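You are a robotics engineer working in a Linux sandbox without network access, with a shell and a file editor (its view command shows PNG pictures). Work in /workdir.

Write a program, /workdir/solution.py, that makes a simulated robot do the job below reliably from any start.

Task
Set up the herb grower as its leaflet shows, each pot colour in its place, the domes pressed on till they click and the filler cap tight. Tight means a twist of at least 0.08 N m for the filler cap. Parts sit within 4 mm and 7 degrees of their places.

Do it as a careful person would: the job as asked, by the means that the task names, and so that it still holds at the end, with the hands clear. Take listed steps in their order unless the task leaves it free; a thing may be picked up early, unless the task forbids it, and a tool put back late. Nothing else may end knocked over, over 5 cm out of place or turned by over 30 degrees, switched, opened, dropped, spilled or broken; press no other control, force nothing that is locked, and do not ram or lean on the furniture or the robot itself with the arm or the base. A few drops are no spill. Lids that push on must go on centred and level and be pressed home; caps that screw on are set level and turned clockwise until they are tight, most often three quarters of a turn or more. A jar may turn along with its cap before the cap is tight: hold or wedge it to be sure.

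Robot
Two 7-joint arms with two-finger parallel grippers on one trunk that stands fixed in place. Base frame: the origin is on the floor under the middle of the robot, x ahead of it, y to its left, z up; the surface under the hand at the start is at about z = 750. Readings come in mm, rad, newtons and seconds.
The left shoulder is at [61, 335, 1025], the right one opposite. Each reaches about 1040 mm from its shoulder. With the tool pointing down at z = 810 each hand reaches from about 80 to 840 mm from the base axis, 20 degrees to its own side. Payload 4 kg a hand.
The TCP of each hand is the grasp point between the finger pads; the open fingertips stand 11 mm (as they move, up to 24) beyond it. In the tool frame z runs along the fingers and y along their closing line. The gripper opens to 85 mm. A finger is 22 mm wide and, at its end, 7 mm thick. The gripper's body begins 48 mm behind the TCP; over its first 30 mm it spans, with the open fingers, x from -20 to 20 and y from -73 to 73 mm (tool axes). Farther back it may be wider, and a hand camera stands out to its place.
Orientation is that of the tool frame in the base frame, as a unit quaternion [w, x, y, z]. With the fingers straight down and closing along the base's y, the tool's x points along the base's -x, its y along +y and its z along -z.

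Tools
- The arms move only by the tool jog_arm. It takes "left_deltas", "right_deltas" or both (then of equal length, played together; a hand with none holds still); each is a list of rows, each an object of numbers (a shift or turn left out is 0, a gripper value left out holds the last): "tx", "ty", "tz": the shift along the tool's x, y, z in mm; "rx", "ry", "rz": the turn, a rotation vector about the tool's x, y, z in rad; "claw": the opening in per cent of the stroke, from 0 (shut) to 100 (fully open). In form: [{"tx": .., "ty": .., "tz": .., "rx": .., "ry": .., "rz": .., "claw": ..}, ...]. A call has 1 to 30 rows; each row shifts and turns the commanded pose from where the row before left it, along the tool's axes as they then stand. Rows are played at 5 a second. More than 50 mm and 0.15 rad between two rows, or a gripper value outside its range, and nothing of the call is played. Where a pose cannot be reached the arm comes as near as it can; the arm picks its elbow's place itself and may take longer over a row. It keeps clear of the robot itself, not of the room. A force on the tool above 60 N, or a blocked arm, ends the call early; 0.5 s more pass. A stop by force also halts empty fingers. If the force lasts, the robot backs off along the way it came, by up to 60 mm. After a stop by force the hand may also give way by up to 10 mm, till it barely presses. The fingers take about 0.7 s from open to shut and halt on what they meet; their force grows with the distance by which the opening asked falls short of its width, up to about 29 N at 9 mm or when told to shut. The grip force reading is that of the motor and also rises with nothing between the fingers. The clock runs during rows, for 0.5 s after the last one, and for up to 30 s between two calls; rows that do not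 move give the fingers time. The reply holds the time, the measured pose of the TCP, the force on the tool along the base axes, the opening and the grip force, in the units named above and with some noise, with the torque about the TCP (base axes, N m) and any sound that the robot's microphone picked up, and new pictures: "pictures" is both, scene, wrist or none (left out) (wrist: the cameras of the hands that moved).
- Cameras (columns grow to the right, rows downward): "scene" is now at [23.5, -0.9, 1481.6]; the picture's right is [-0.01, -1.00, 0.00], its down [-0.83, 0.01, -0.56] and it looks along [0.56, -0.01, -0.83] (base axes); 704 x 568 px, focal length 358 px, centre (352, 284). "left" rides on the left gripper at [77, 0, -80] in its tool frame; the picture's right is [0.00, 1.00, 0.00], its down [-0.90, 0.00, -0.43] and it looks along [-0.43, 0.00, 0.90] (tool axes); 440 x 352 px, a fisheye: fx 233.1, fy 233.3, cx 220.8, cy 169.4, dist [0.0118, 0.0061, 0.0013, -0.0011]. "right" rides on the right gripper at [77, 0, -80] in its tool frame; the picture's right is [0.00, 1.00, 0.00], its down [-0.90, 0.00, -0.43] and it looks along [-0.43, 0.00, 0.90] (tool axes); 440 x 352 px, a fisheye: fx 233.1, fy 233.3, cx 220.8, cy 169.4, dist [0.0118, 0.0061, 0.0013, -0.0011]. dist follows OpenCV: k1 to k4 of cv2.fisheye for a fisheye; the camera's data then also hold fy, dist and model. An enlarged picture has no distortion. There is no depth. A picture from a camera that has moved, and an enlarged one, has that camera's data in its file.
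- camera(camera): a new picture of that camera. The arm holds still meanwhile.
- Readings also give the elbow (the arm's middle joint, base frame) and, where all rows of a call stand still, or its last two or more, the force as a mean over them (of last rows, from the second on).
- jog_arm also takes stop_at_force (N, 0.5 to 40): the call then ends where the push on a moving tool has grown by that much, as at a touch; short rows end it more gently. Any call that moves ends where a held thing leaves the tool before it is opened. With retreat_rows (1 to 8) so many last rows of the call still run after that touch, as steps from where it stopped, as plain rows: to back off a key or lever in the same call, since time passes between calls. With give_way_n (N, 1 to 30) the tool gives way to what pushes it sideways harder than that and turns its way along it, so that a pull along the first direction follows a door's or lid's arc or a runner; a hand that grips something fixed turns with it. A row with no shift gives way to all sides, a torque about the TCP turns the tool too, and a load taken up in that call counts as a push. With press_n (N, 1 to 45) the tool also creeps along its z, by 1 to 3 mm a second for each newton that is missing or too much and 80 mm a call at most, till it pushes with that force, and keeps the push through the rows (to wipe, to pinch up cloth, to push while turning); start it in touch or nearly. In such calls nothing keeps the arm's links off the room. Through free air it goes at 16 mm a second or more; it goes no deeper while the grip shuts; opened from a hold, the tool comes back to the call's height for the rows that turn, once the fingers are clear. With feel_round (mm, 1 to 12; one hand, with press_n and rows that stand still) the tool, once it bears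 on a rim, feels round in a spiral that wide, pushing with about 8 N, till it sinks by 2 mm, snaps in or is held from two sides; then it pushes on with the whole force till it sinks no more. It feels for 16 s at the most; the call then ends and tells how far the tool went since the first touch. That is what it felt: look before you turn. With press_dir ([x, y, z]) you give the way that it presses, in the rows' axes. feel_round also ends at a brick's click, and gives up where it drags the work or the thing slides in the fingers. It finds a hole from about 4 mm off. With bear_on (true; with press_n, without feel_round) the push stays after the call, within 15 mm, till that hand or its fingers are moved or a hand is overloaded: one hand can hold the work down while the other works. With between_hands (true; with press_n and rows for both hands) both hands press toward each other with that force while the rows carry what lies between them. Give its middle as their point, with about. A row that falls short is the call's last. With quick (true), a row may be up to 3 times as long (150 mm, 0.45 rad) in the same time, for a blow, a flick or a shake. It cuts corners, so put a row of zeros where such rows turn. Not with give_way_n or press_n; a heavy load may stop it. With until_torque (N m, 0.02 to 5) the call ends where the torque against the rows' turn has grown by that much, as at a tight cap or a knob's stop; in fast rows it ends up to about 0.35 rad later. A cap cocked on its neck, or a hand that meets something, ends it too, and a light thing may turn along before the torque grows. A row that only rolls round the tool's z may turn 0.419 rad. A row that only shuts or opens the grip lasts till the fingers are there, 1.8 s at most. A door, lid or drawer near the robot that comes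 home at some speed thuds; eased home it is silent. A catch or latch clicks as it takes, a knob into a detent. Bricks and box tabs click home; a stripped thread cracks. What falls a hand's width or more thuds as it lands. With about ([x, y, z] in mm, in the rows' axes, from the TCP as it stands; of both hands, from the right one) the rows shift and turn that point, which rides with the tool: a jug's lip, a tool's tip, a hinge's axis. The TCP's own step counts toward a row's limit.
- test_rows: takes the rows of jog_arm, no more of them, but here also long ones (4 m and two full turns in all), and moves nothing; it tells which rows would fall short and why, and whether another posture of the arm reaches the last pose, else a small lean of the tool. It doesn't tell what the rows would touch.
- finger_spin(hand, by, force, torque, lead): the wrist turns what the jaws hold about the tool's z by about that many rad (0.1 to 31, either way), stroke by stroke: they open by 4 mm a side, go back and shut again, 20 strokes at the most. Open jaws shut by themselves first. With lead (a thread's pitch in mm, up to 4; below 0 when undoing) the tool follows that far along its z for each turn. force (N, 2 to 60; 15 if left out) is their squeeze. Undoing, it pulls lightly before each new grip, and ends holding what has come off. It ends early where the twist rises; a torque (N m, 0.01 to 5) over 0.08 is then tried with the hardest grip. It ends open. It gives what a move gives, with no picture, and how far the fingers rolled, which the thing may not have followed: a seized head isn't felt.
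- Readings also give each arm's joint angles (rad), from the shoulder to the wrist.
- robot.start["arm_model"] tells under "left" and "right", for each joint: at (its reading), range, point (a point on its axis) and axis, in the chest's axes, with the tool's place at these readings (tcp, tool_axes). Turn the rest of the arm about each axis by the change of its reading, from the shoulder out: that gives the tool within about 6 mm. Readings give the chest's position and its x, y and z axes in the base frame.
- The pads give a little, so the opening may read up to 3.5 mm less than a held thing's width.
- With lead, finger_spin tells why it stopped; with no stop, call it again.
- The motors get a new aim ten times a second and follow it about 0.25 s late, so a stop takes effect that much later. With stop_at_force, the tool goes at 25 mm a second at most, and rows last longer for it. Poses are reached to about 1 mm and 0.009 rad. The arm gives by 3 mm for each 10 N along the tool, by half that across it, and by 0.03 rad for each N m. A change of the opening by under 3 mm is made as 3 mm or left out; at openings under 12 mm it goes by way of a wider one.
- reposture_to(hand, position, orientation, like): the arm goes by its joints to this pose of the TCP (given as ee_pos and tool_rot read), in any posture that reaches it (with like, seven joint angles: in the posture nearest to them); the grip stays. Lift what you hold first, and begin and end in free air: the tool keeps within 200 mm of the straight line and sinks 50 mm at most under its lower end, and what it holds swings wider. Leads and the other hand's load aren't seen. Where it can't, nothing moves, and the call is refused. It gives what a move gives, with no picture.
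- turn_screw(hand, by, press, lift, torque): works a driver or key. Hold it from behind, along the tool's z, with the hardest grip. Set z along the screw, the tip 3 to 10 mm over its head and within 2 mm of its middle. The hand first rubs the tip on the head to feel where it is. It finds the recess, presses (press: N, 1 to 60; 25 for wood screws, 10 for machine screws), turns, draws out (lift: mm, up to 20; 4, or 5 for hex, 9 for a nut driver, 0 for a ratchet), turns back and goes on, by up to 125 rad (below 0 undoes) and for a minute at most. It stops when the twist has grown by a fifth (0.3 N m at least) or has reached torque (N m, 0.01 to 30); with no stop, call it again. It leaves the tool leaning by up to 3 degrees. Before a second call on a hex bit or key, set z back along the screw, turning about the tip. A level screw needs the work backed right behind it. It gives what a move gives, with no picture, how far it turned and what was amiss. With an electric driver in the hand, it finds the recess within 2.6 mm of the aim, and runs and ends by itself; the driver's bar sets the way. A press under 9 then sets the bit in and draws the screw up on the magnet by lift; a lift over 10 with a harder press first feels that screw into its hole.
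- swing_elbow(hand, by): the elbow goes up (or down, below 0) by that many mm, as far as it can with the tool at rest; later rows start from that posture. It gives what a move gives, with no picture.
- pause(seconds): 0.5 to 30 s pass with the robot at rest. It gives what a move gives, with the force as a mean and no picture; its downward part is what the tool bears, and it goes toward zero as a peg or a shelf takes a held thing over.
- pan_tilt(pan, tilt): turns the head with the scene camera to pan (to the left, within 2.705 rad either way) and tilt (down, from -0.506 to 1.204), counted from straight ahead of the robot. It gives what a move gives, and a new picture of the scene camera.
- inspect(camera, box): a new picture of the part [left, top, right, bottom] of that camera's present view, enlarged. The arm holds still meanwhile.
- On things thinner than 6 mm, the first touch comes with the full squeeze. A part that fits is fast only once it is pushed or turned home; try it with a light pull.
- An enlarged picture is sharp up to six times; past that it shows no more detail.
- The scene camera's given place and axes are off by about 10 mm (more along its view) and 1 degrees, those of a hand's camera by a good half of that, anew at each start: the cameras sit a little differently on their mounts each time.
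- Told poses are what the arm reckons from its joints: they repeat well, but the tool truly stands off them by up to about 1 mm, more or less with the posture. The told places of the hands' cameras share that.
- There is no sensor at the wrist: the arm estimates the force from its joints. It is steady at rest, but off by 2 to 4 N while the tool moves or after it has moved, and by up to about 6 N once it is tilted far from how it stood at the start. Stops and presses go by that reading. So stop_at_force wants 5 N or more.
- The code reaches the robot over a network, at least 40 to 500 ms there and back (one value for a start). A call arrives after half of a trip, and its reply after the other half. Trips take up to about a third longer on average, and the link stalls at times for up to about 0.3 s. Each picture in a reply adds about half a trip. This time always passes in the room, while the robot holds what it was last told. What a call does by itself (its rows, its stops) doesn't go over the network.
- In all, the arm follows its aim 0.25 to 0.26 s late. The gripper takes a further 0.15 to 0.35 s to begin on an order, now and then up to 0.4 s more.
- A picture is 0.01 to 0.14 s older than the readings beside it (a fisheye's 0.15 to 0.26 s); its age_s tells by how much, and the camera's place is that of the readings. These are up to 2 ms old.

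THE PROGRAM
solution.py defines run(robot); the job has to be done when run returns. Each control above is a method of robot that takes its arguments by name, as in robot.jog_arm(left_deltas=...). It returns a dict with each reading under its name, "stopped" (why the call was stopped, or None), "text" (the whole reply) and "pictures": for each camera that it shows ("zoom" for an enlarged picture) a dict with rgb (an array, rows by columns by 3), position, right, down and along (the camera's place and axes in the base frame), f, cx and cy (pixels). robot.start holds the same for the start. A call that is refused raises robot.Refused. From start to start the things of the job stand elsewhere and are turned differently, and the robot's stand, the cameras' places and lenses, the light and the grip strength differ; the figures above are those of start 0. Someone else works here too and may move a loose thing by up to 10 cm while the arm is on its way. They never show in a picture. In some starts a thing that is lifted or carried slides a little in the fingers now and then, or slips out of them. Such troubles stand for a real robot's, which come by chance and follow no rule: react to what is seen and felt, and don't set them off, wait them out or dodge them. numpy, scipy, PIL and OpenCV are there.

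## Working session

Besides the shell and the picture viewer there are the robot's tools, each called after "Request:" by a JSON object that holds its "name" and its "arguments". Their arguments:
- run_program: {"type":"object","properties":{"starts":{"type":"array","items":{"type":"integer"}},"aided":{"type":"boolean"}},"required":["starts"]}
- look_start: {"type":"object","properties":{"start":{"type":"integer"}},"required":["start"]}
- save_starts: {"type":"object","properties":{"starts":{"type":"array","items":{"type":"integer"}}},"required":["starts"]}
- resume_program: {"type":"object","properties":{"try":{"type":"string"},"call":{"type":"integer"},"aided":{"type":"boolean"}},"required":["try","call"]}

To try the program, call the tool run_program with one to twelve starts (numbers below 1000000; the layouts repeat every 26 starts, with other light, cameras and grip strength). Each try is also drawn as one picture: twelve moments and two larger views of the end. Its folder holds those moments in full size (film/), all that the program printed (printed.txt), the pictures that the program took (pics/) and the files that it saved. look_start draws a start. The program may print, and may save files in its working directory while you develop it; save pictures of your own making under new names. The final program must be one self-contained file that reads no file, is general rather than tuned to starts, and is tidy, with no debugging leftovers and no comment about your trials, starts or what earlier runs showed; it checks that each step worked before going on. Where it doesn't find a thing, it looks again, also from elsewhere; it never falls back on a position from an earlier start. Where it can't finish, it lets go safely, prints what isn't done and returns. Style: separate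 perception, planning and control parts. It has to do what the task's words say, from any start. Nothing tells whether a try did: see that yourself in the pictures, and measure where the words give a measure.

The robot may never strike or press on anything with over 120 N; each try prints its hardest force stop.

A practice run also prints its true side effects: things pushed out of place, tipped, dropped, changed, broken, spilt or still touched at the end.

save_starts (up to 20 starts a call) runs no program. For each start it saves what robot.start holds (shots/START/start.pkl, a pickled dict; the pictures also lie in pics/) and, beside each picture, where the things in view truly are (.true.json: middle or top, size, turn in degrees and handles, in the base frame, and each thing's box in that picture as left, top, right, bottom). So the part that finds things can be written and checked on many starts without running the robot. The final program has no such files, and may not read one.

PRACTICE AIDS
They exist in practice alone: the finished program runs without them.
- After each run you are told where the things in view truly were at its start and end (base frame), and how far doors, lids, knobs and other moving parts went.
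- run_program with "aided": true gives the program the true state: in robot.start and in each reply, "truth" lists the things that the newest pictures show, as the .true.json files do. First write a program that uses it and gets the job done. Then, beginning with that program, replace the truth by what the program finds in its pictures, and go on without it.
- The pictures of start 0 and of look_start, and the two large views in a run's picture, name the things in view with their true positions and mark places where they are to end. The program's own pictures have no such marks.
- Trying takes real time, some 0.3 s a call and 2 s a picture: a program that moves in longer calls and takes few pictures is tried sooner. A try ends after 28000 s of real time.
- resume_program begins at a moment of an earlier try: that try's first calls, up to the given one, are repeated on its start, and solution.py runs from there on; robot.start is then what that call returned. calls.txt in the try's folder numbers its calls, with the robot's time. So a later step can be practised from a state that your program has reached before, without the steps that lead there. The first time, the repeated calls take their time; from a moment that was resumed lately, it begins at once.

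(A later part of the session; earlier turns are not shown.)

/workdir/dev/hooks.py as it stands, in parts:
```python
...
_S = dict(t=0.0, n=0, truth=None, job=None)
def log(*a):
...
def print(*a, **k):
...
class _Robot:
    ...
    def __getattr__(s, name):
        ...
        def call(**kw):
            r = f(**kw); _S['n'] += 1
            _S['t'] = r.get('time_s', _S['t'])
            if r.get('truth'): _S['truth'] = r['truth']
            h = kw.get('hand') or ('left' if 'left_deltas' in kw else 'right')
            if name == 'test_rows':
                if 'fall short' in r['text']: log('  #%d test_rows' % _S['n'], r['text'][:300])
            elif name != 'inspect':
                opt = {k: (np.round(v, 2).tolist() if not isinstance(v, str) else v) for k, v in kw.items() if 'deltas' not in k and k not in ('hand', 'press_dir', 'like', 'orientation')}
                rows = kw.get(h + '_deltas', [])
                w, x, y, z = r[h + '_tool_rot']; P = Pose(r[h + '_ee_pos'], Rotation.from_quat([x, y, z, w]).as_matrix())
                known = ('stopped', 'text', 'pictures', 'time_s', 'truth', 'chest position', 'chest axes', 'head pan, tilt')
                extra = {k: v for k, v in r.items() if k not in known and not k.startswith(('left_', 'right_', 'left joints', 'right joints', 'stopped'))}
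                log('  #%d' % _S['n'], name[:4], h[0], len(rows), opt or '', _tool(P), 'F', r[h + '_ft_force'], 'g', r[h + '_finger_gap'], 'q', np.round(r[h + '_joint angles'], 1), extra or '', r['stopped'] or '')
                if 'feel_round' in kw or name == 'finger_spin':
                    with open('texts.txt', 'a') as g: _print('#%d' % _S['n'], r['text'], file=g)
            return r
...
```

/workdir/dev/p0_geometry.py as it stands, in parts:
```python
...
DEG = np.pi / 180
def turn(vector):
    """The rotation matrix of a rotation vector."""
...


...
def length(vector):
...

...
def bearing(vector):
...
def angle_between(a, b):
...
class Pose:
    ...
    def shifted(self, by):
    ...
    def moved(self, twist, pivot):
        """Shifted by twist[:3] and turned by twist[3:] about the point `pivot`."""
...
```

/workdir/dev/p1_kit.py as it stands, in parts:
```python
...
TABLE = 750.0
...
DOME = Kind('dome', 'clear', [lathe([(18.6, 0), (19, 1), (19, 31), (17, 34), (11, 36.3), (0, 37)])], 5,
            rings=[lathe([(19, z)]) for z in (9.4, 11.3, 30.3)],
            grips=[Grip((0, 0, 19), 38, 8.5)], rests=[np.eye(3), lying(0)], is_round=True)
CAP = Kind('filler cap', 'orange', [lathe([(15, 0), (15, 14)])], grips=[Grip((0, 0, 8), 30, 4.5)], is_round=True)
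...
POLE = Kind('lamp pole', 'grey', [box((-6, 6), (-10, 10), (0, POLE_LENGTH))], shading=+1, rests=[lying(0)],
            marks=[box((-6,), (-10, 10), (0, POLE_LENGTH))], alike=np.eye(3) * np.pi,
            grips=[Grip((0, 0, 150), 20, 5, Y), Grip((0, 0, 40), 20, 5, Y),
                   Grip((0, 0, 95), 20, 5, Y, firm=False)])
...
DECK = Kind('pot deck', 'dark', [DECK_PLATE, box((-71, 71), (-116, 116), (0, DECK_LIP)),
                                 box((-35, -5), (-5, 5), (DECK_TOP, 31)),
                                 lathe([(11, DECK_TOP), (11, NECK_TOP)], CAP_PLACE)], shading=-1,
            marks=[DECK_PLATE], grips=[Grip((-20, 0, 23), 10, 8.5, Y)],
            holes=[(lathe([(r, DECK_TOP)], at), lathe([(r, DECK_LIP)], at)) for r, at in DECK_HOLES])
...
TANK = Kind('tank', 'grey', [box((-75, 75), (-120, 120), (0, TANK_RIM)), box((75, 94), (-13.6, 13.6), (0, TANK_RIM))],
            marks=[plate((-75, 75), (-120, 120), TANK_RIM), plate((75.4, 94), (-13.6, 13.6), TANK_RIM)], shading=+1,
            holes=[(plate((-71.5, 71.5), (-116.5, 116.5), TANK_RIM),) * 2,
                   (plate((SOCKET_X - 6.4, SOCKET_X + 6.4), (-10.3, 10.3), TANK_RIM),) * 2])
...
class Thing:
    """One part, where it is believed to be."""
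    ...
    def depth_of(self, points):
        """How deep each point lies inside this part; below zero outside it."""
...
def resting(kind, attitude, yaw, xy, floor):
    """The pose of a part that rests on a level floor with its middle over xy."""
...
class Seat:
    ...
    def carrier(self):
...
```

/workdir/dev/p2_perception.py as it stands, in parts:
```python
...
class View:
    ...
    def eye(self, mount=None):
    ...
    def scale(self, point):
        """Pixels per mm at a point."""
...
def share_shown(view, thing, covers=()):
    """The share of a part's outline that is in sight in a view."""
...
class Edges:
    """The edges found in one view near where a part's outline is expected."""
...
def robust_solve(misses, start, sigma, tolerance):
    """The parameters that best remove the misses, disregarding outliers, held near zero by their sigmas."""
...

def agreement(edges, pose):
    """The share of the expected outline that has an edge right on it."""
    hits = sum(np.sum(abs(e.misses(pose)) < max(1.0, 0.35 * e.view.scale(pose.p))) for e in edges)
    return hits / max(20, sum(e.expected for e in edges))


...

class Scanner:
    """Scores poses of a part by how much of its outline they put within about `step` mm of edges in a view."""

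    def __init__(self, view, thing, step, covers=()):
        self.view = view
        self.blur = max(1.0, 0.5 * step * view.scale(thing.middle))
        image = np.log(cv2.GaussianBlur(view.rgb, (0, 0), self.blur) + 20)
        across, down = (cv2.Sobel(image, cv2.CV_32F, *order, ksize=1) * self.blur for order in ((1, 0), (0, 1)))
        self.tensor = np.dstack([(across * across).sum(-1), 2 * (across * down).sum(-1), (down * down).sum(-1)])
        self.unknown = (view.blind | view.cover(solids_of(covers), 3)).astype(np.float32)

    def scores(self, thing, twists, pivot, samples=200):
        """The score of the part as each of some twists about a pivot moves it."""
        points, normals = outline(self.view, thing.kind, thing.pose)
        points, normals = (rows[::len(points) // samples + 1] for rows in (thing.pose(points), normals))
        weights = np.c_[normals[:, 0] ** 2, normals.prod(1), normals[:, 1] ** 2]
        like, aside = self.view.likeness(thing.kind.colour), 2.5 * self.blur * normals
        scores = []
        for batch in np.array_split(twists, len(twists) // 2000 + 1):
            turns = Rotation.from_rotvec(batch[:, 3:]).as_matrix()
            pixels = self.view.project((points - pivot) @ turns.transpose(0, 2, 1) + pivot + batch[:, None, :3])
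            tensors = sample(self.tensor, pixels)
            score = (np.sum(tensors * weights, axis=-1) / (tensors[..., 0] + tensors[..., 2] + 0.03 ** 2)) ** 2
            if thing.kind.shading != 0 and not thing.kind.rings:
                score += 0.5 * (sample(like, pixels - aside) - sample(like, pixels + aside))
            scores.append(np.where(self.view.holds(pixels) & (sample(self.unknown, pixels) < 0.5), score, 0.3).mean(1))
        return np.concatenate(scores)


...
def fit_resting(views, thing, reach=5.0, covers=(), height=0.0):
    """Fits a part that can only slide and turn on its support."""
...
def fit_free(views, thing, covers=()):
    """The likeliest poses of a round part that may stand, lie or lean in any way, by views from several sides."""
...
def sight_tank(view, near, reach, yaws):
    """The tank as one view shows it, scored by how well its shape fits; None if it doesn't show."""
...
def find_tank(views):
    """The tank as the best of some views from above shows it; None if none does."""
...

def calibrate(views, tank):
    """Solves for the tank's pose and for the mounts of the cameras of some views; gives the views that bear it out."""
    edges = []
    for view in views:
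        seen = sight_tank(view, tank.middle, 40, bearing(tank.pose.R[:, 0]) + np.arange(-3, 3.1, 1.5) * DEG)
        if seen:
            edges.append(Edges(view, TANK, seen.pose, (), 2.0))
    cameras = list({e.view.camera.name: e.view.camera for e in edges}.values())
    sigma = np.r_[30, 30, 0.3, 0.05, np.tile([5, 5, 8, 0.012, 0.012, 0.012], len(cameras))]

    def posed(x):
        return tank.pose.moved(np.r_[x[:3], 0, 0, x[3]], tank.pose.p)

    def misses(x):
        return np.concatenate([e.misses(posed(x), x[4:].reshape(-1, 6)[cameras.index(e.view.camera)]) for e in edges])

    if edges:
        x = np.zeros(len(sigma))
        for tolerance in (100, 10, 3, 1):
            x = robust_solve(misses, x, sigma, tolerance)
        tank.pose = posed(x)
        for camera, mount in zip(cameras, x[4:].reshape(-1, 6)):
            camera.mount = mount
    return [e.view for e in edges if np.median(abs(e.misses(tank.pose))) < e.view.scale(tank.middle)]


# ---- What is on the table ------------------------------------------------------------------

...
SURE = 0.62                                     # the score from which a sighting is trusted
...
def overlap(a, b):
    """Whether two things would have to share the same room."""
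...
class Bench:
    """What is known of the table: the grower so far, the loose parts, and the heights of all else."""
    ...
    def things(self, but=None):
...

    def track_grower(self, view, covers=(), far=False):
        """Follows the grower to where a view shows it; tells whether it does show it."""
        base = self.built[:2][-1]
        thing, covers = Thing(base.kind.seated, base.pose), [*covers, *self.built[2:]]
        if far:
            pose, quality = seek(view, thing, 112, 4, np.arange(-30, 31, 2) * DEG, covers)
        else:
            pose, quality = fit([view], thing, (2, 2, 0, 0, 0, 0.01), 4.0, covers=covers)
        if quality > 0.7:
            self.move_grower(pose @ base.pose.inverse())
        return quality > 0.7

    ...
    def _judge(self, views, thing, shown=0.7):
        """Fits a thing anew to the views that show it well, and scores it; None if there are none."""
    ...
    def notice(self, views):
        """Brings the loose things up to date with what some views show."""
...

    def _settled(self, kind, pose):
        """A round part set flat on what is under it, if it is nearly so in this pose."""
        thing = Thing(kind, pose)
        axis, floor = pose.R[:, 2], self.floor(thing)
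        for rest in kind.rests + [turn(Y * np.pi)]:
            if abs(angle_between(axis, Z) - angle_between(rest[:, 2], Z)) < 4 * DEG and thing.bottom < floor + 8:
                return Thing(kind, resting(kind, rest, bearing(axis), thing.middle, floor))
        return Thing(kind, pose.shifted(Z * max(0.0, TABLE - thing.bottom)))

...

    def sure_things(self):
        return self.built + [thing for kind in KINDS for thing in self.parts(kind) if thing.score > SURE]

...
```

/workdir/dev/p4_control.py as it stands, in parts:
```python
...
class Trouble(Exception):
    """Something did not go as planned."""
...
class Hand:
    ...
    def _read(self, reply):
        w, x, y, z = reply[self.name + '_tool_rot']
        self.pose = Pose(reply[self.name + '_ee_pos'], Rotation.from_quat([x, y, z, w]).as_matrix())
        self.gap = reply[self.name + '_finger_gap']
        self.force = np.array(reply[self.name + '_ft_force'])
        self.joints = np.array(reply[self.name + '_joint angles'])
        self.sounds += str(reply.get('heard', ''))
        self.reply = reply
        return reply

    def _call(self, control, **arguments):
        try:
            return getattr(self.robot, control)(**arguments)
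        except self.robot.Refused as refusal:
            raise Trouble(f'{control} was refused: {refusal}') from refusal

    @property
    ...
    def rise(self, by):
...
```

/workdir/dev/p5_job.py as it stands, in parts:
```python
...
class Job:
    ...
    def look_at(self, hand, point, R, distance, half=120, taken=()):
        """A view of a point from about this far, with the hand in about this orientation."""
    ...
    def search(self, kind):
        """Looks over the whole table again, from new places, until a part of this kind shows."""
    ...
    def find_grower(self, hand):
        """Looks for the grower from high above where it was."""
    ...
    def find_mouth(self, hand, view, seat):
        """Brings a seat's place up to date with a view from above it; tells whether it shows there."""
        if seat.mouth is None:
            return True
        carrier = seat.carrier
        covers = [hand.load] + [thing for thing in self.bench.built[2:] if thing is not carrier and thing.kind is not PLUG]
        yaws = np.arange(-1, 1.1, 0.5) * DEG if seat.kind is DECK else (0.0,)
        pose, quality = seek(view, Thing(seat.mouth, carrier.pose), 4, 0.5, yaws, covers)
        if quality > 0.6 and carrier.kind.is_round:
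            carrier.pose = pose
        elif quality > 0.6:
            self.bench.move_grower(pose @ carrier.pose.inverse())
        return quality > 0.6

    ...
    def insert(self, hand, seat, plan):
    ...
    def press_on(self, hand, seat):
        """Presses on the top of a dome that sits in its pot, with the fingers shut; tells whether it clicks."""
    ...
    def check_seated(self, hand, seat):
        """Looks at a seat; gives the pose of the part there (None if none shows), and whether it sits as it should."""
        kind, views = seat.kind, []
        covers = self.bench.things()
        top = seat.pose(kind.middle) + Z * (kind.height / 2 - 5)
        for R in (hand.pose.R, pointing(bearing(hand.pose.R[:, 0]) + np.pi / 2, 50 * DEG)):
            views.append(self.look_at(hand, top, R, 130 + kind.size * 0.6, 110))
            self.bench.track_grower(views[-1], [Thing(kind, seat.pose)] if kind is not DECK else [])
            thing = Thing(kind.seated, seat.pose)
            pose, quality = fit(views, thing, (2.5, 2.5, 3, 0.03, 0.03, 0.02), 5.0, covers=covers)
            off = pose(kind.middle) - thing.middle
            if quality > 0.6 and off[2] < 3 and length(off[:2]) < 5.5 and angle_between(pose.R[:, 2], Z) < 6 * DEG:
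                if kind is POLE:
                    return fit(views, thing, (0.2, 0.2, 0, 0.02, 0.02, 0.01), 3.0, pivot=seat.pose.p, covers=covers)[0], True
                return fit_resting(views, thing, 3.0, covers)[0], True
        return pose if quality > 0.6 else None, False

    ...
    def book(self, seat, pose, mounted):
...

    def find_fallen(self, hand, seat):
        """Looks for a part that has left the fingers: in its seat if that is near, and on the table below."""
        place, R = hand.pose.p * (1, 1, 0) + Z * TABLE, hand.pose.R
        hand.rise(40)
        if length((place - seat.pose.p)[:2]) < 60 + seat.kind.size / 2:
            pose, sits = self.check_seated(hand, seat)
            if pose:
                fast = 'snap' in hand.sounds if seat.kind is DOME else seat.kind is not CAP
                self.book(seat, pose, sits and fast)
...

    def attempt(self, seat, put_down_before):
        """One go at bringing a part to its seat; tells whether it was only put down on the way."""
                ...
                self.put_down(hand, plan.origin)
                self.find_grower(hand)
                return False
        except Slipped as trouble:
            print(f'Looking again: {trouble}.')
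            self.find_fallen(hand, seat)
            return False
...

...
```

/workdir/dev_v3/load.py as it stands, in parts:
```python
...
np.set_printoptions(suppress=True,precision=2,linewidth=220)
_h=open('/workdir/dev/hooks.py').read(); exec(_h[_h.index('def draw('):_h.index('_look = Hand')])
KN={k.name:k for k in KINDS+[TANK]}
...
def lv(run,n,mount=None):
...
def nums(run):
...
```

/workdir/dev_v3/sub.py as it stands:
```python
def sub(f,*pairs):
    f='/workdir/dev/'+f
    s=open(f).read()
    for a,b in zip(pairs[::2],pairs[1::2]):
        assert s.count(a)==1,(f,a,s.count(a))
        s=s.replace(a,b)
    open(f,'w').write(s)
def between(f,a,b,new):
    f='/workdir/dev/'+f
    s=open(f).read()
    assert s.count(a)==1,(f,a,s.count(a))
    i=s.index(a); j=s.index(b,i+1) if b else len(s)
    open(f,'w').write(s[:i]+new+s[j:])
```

```bash
cd /workdir && python3 - <<'E'
import sys; sys.path.insert(0,'dev')
from sub import *
between('p2_perception.py','def agreement(','class Scanner','''def agreement(edges, poses):
    """The share of the expected outline that has an edge right on it, with the part at its pose for each view."""
    hits = sum(np.sum(abs(e.misses(pose)) < max(1.0, 0.35 * e.view.scale(pose.p))) for e, pose in zip(edges, poses))
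    return hits / max(20, sum(e.expected for e in edges))


def fit(views, thing, sigma, reach=5.0, axes=np.eye(3), pivot=None, covers=()):
    """The pose at which a part's outline lies on the edges in some views, and how well it does.

    `sigma` tells how far the part may be off along and about the axes; `covers` are things that may hide it.
    Several close views may each see it up to a millimetre off, since the arm's place is known no better.
    """
    slack = len(views) > 1 and min(view.scale(thing.middle) for view in views) > 1.2
    sigma = np.r_[np.maximum(sigma, 1e-5), np.full(3 * len(views) * slack, 0.3)]
    pivot = thing.middle if pivot is None else pivot

    def posed(x):
        return thing.pose.moved(np.r_[axes @ x[:3], axes @ x[3:6]], pivot)

    def as_seen(x):
        pose = posed(x)
        return [pose.shifted(np.tanh(shift)) for shift in x[6:].reshape(-1, 3)] if slack else [pose] * len(views)

    def misses(x):
        return np.concatenate([e.misses(pose) for e, pose in zip(edges, as_seen(x))])

    x = np.zeros(len(sigma))
    for share in (1, 0.6, 0.3, 0.15, 0.1):
        reaches = [max(2.0, share * reach * view.scale(thing.middle)) for view in views]
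        edges = [Edges(view, thing.kind, pose, covers, r) for view, pose, r in zip(views, as_seen(x), reaches)]
        x = robust_solve(misses, x, sigma, max(reaches) / 2.5)
    return posed(x), agreement(edges, as_seen(x))


''')
between('p2_perception.py','def calibrate(','# ---- What is on the table','''def solve_mounts(edges, tank):
    """Sets the tank's pose and the cameras' mounts to suit its edges in some views, each a little off by itself."""
    cameras = list({e.view.camera.name: e.view.camera for e in edges}.values())
    sigma = np.r_[30, 30, 0.3, 0.05, np.tile(np.repeat([6, 0.012], 3), len(cameras)),
                  np.tile(np.repeat([0.7, 0.0014], 3), len(edges))]

    def posed(x):
        return tank.pose.moved(np.r_[x[:3], 0, 0, x[3]], tank.pose.p)

    def misses(x):
        pose, mounts = posed(x), x[4:].reshape(-1, 6)
        return np.concatenate([e.misses(pose, mounts[cameras.index(e.view.camera)] + own)
                               for e, own in zip(edges, mounts[len(cameras):])])

    x = np.zeros(len(sigma))
    for tolerance in (100, 3, 1):
        x = robust_solve(misses, x, sigma, tolerance)
    tank.pose = posed(x)
    for camera, mount in zip(cameras, x[4:].reshape(-1, 6)):
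        camera.mount = mount


def calibrate(views, tank):
    """Learns the tank's pose and the mounts of the cameras from some views; gives the views that bear them out."""
    yaws = bearing(tank.pose.R[:, 0]) + np.arange(-3, 3.1, 1.5) * DEG
    sightings = [(view, sight_tank(view, tank.middle, 40, yaws)) for view in views]
    edges = [Edges(view, TANK, seen.pose, (), 2.0) for view, seen in sightings if seen]
    for _ in range(2):
        if edges:
            solve_mounts(edges, tank)
        fits = [(view, *fit([view], tank, (3, 3, 3, 0.01, 0.01, 0.02))) for view in views if share_shown(view, tank) > 0.4]
        edges = [Edges(view, TANK, pose, (), 2.0) for view, pose, quality in fits
                 if quality > 0.75 and length(pose(TANK.middle) - tank.middle) < 6]
    return [e.view for e in edges]


''')
between('p2_perception.py','    def _settled(self','    def sure_things','''    def _rests_near(self, thing):
        """The ways for a round part to rest flat on what is under it that are near to its pose."""
        axis, floor = thing.pose.R[:, 2], self.floor(thing)
        return [Thing(thing.kind, resting(thing.kind, rest, bearing(axis), thing.middle, floor))
                for rest in thing.kind.rests[:2] + [turn(Y * np.pi)]
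                if abs(angle_between(axis, Z) - angle_between(rest[:, 2], Z)) < 15 * DEG and thing.bottom < floor + 10]

    def _is_propped(self, thing):
        """Whether something known touches a part from the side or from below, so that it may well be askew."""
        points = thing.pose(thing.kind.skin)
        touched = any(-3 < other.depth_of(points).max() < 4 for other in self.things() if other.kind is not thing.kind
                      or length(other.middle - thing.middle) > 20)
        return touched and thing.bottom > TABLE - 3

    def study(self, views, thing):
        """Replaces a round part by what views from several sides show of it; gives None if they don't bear it out."""
        kind, options = thing.kind, []
        self.loose = [other for other in self.loose if other is not thing]
        free = [Thing(kind, pose) for pose in fit_free(views, thing, self.built)]
        flat = [rest for guess in free + [thing] for rest in self._rests_near(guess)]
        askew = [guess for guess in free if self._is_propped(guess) or abs(guess.bottom - TABLE) < 3]
        for guess in flat + askew:
            seen = self._judge(views, guess, 0.4)
            if seen and not any(length(seen.middle - other.middle) < 15 for other in self.built):
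                options.append((seen.score - (0 if guess in flat else 0.04 if self._is_propped(guess) else 0.12), seen))
        merit, seen = max(options, key=lambda option: option[0], default=(0, None))
        if merit < SURE - 0.04:
            self.doubts.append(thing)
            return None
        self.loose = [other for other in self.loose if other.score > 0.8 and other.kind is not kind
                      or not overlap(seen, other)] + [seen]
        return seen

''')
sub('p4_control.py','''        self.sounds += str(reply.get('heard', ''))
''','',
'''            return getattr(self.robot, control)(**arguments)
        except self.robot.Refused as refusal:
            raise Trouble(f'{control} was refused: {refusal}') from refusal
''','''            reply = getattr(self.robot, control)(**arguments)
        except self.robot.Refused as refusal:
            raise Trouble(f'{control} was refused: {refusal}') from refusal
        self.sounds += str(reply.get('heard', ''))
        return reply
''')
sub('p5_job.py',
'''        if quality > 0.6 and carrier.kind.is_round:
            carrier.pose = pose
        elif quality > 0.6:
''','''        if quality > 0.6:
''',
'''length(off[:2]) < 5.5 and angle_between(pose.R[:, 2], Z) < 6 * DEG:
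                if kind is POLE:
                    return fit(views, thing, (0.2, 0.2, 0, 0.02, 0.02, 0.01), 3.0, pivot=seat.pose.p, covers=covers)[0], True
                return fit_resting(views, thing, 3.0, covers)[0], True
''','''length(off[:2]) < 8 and angle_between(pose.R[:, 2], Z) < 6 * DEG:
                if kind is POLE:
                    return fit(views, thing, (0.2, 0.2, 0, 0.02, 0.02, 0.01), 3.0, pivot=seat.pose.p, covers=covers)[0], True
                return seat.pose, True
''')
between('p5_job.py','    def find_fallen(','    def attempt(','''    def is_occupied(self, hand, seat):
        """Whether a part has got into a seat unawares; it is made fast and booked, or else noted as loose."""
        pose, sits = self.check_seated(hand, seat)
        if sits and seat.kind is DOME and 'snap' not in hand.sounds:
            self.press_on(hand, seat)
            pose, sits = self.check_seated(hand, seat)
        if pose:
            self.book(seat, pose, sits and seat.kind is not CAP)
        return pose is not None

    def find_fallen(self, hand, seat):
        """Looks for a part that has left the fingers: in its seat if that is near, and on the table below."""
        place, R = hand.pose.p * (1, 1, 0) + Z * TABLE, hand.pose.R
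        hand.rise(40)
        if length((place - seat.pose.p)[:2]) > 60 + seat.kind.size / 2 or not self.is_occupied(hand, seat):
            self.bench.notice([self.look_at(hand, place, R, 330)])

''')
sub('p5_job.py','''                self.find_grower(hand)
                return False
''','''                self.find_grower(hand)
                if seat.kind.is_round:
                    self.is_occupied(hand, seat)
                return False
''')
sub('hooks.py',"            if r.get('truth')","            if _S['t'] > 1550 and not _S.get('over'): _S['over'] = 1; raise KeyError('dev time cap')\n            if r.get('truth')")
E
cat > t25.py <<'E'
exec(open('/workdir/t17.py').read().split("if __name__")[0])
from itertools import chain
import re
for run in sys.argv[1:]:
    V=[lv(run,n) for n in nums(run)[:14]]
    for v in V: v.camera.mount=np.zeros(6)
    tank=find_tank(V[:8]); t0=time.time(); ok=calibrate(V,tank); print(run,len(ok),tank.pose.p,'%.1fs'%(time.time()-t0))
    for l in open(glob.glob(f'runs/{run}*')[0]+'/log.txt'):
        m=re.search(r'study \[(\d+), (\d+), (\d+)\] \S+ ([a-z ]+) \[([^]]*)\] (.*)',l)
        if not m or int(m.group(1))>790: continue
        V=[lv(run,int(m.group(i))) for i in (1,2,3)]; kind=KN[m.group(4)]; P=np.array(m.group(5).split(),float)
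        b=Bench(V[-1].built[0]); b.built=V[-1].built; b.loose=V[-1].loose
        th=min([t for t in b.loose if t.kind is kind],key=lambda t:length(t.middle-P))
        t0=time.time(); r=b.study(V,th)
        T=[t for t in V[-1].truth if kind.name.split()[-1] in t['name'] and length(t['centre']-P)<25]
        print(m.group(1),kind.name,P,'%.1fs'%(time.time()-t0),r and '%s tilt %.0f %.2f'%(r.middle,np.degrees(angle_between(r.pose.R[:,2],Z)),r.score),T and (T[0]['centre'],T[0]['tilt']),'| was',m.group(6)[:50])
E
python3 t25.py 017_start46 > tmp/o1 2>&1 & python3 t25.py 017_start47; wait; cat tmp/o1
```

```text
017_start47 10 [615.3   10.27 750.1 ] 3.4s
187 plug [ 524.2 -163.6  761.2] 3.1s [ 524.04 -163.82  761.15] tilt 87 0.83 ([524.0, -163.0, 761.0], 87) | was -> [ 524.1 -163.6  761.2] tilt 87 bottom 750.0 0.8
244 plug [ 419.9 -151.   761.2] 3.3s [ 420.45 -151.26  761.15] tilt 87 0.80 ([420.0, -150.0, 761.0], 87) | was -> [ 420.4 -151.1  761.2] tilt 87 bottom 750.0 0.7
353 dome [ 459.5 -316.4  768.5] 3.2s [ 459.07 -316.6   768.5 ] tilt 0 0.78 [] | was -> [ 459.1 -316.6  768.5] tilt 0 bottom 750.0 0.76
404 dome [ 584.4 -644.1  768.5] 2.0s None [] | was -> [ 569.1 -617.8  798.3] tilt 10 bottom 776.8 0.6
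413 dome [ 571.6 -620.9  798.3] 2.5s None [] | was -> None
431 dome [ 465.2 -391.8  768.5] 3.5s [ 464.39 -391.9   768.5 ] tilt 0 0.77 [] | was -> [ 464.4 -392.   768.5] tilt 0 bottom 750.0 0.72
017_start46 10 [564.15 -39.37 749.97] 3.7s
229 plug [ 526.8 -520.5  761.2] 3.2s [ 525.33 -518.9   761.15] tilt 87 0.80 ([525.0, -519.0, 761.0], 87) | was -> [ 525.5 -516.5  761.2] tilt 87 bottom 750.0 0.6
243 plug [ 524.  -516.4  761.2] 3.2s [ 525.35 -518.29  761.15] tilt 87 0.82 ([525.0, -519.0, 761.0], 87) | was -> [ 524.1 -516.5  761.2] tilt 87 bottom 750.0 0.7
262 plug [ 421.7 -441.5  761.1] 3.2s [ 420.73 -439.67  761.15] tilt 87 0.79 ([421.0, -440.0, 761.0], 87) | was -> [ 421.8 -439.7  765. ] tilt 82 bottom 751.5 0.7
287 plug [ 510.1 -185.8  777. ] 3.2s [ 511.3  -181.59  779.53] tilt 22 0.79 ([511.0, -181.0, 779.0], 23) | was -> [ 512.4 -183.2  778.7] tilt 19 bottom 750.0 0.6
297 plug [ 513.  -188.2  777. ] 2.9s [ 511.63 -181.42  779.34] tilt 22 0.84 ([511.0, -181.0, 779.0], 23) | was -> [ 510.5 -181.   784.8] tilt 20 bottom 756.1 0.6
338 dome [704.5 -92.9 768.5] 3.2s [704.35 -91.21 768.5 ] tilt 0 0.85 [] | was -> [704.4 -93.2 768.5] tilt 0 bottom 750.0 0.83 
401 dome [384.5 -23.1 768.5] 3.1s [385.63 -21.04 768.5 ] tilt 0 0.80 [] | was -> None
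414 dome [ 389.3 -199.2  768.5] 3.2s [ 390.55 -198.06  768.5 ] tilt 0 0.81 [] | was -> [ 391.7 -199.   771.4] tilt 10 bottom 750.0 0.6
439 dome [ 390.7 -197.4  768.5] 3.2s [ 391.42 -199.61  768.5 ] tilt 0 0.86 [] | was -> None
452 dome [ 298.8 -401.2  768.5] 3.2s [ 301.33 -401.52  768.5 ] tilt 0 0.79 ([301.0, -402.0, 768.0], 0) | was -> None
466 dome [384.1 -21.8 768.5] 3.6s [384.47 -20.38 768.5 ] tilt 0 0.84 [] | was -> [384.3 -20.  768.5] tilt 0 bottom 750.0 0.79 
478 dome [386.6 -24.1 768.5] 3.4s [385.41 -21.22 768.5 ] tilt 0 0.79 [] | was -> [386.5 -23.6 768.5] tilt 0 bottom 750.0 0.64 
522 dome [383.8 -12.6 768.5] 3.4s [385.98 -12.19 768.5 ] tilt 0 0.80 [] | was -> None
535 dome [ 391.4 -197.7  768.5] 3.3s [ 391.56 -199.48  768.5 ] tilt 0 0.83 [] | was -> [ 392.1 -199.5  772.6] tilt 5 bottom 752.6 0.64
544 dome [ 391.9 -200.   772.6] 3.3s [ 391.43 -200.02  768.5 ] tilt 0 0.84 [] | was -> [ 393.5 -200.2  768.5] tilt 0 bottom 750.0 0.64
588 dome [ 393.2 -198.4  768.5] 3.3s [ 395.16 -198.19  768.5 ] tilt 0 0.80 [] | was -> [ 396.2 -200.7  768.5] tilt 0 bottom 750.0 0.68
631 dome [ 403.3 -202.2  768.5] 3.3s [ 400.97 -201.65  768.5 ] tilt 0 0.84 [] | was -> [ 403.2 -203.   769.8] tilt 4 bottom 750.0 0.66
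676 dome [ 410.3 -206.7  769.8] 3.3s [ 408.44 -208.3   768.5 ] tilt 0 0.87 [] | was -> None
688 dome [ 300.  -401.5  768.5] 3.3s [ 301.34 -401.53  768.5 ] tilt 0 0.80 ([301.0, -402.0, 768.0], 0) | was -> None
697 dome [ 677.7 -613.9  768.5] 2.4s None [] | was -> None
734 dome [ 526.5 -778.5  769. ] 2.3s None [] | was -> None
743 dome [ 525.7 -691.1  768.5] 2.3s None [] | was -> [ 523.1 -668.2  789.6] tilt 8 bottom 768.9 0.81
752 dome [ 522.8 -671.4  789.6] 1.9s None [] | was -> [ 523.9 -671.3  809.3] tilt 11 bottom 787.6 0.7
766 dome [ 527.8 -580.4  769. ] 3.2s None [] | was -> None
775 dome [ 523.9 -671.3  809.3] 2.4s None [] | was -> [ 523.  -670.9  807.1] tilt 5 bottom 787.1 0.80
784 dome [ 523.  -671.2  807.1] 2.2s None [] | was -> [ 525.9 -673.   804.8] tilt 18 bottom 781.5 0.8
```

```bash
cd /workdir && python3 - <<'E'
import sys; sys.path.insert(0,'dev')
from sub import *
sub('p2_perception.py','''    def track_grower(self, view, covers=(), far=False):
        """Follows the grower to where a view shows it; tells whether it does show it."""
        base = self.built[:2][-1]
        thing, covers = Thing(base.kind.seated, base.pose), [*covers, *self.built[2:]]
''','''    def track_grower(self, view, added=(), far=False):
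        """Follows the grower, with some parts just added, to where a view shows it; tells whether it does show it."""
        things = [*self.built, *added]
        base, covers = things[:2][-1], things[2:]
        thing = Thing(base.kind.seated, base.pose)
''')
sub('p5_job.py',"[Thing(kind, seat.pose)] if kind is not DECK else [])","[Thing(kind, seat.pose)])")
E
./mk.sh; cp -r dev dev_v4
```

```text
2220 solution.py
```

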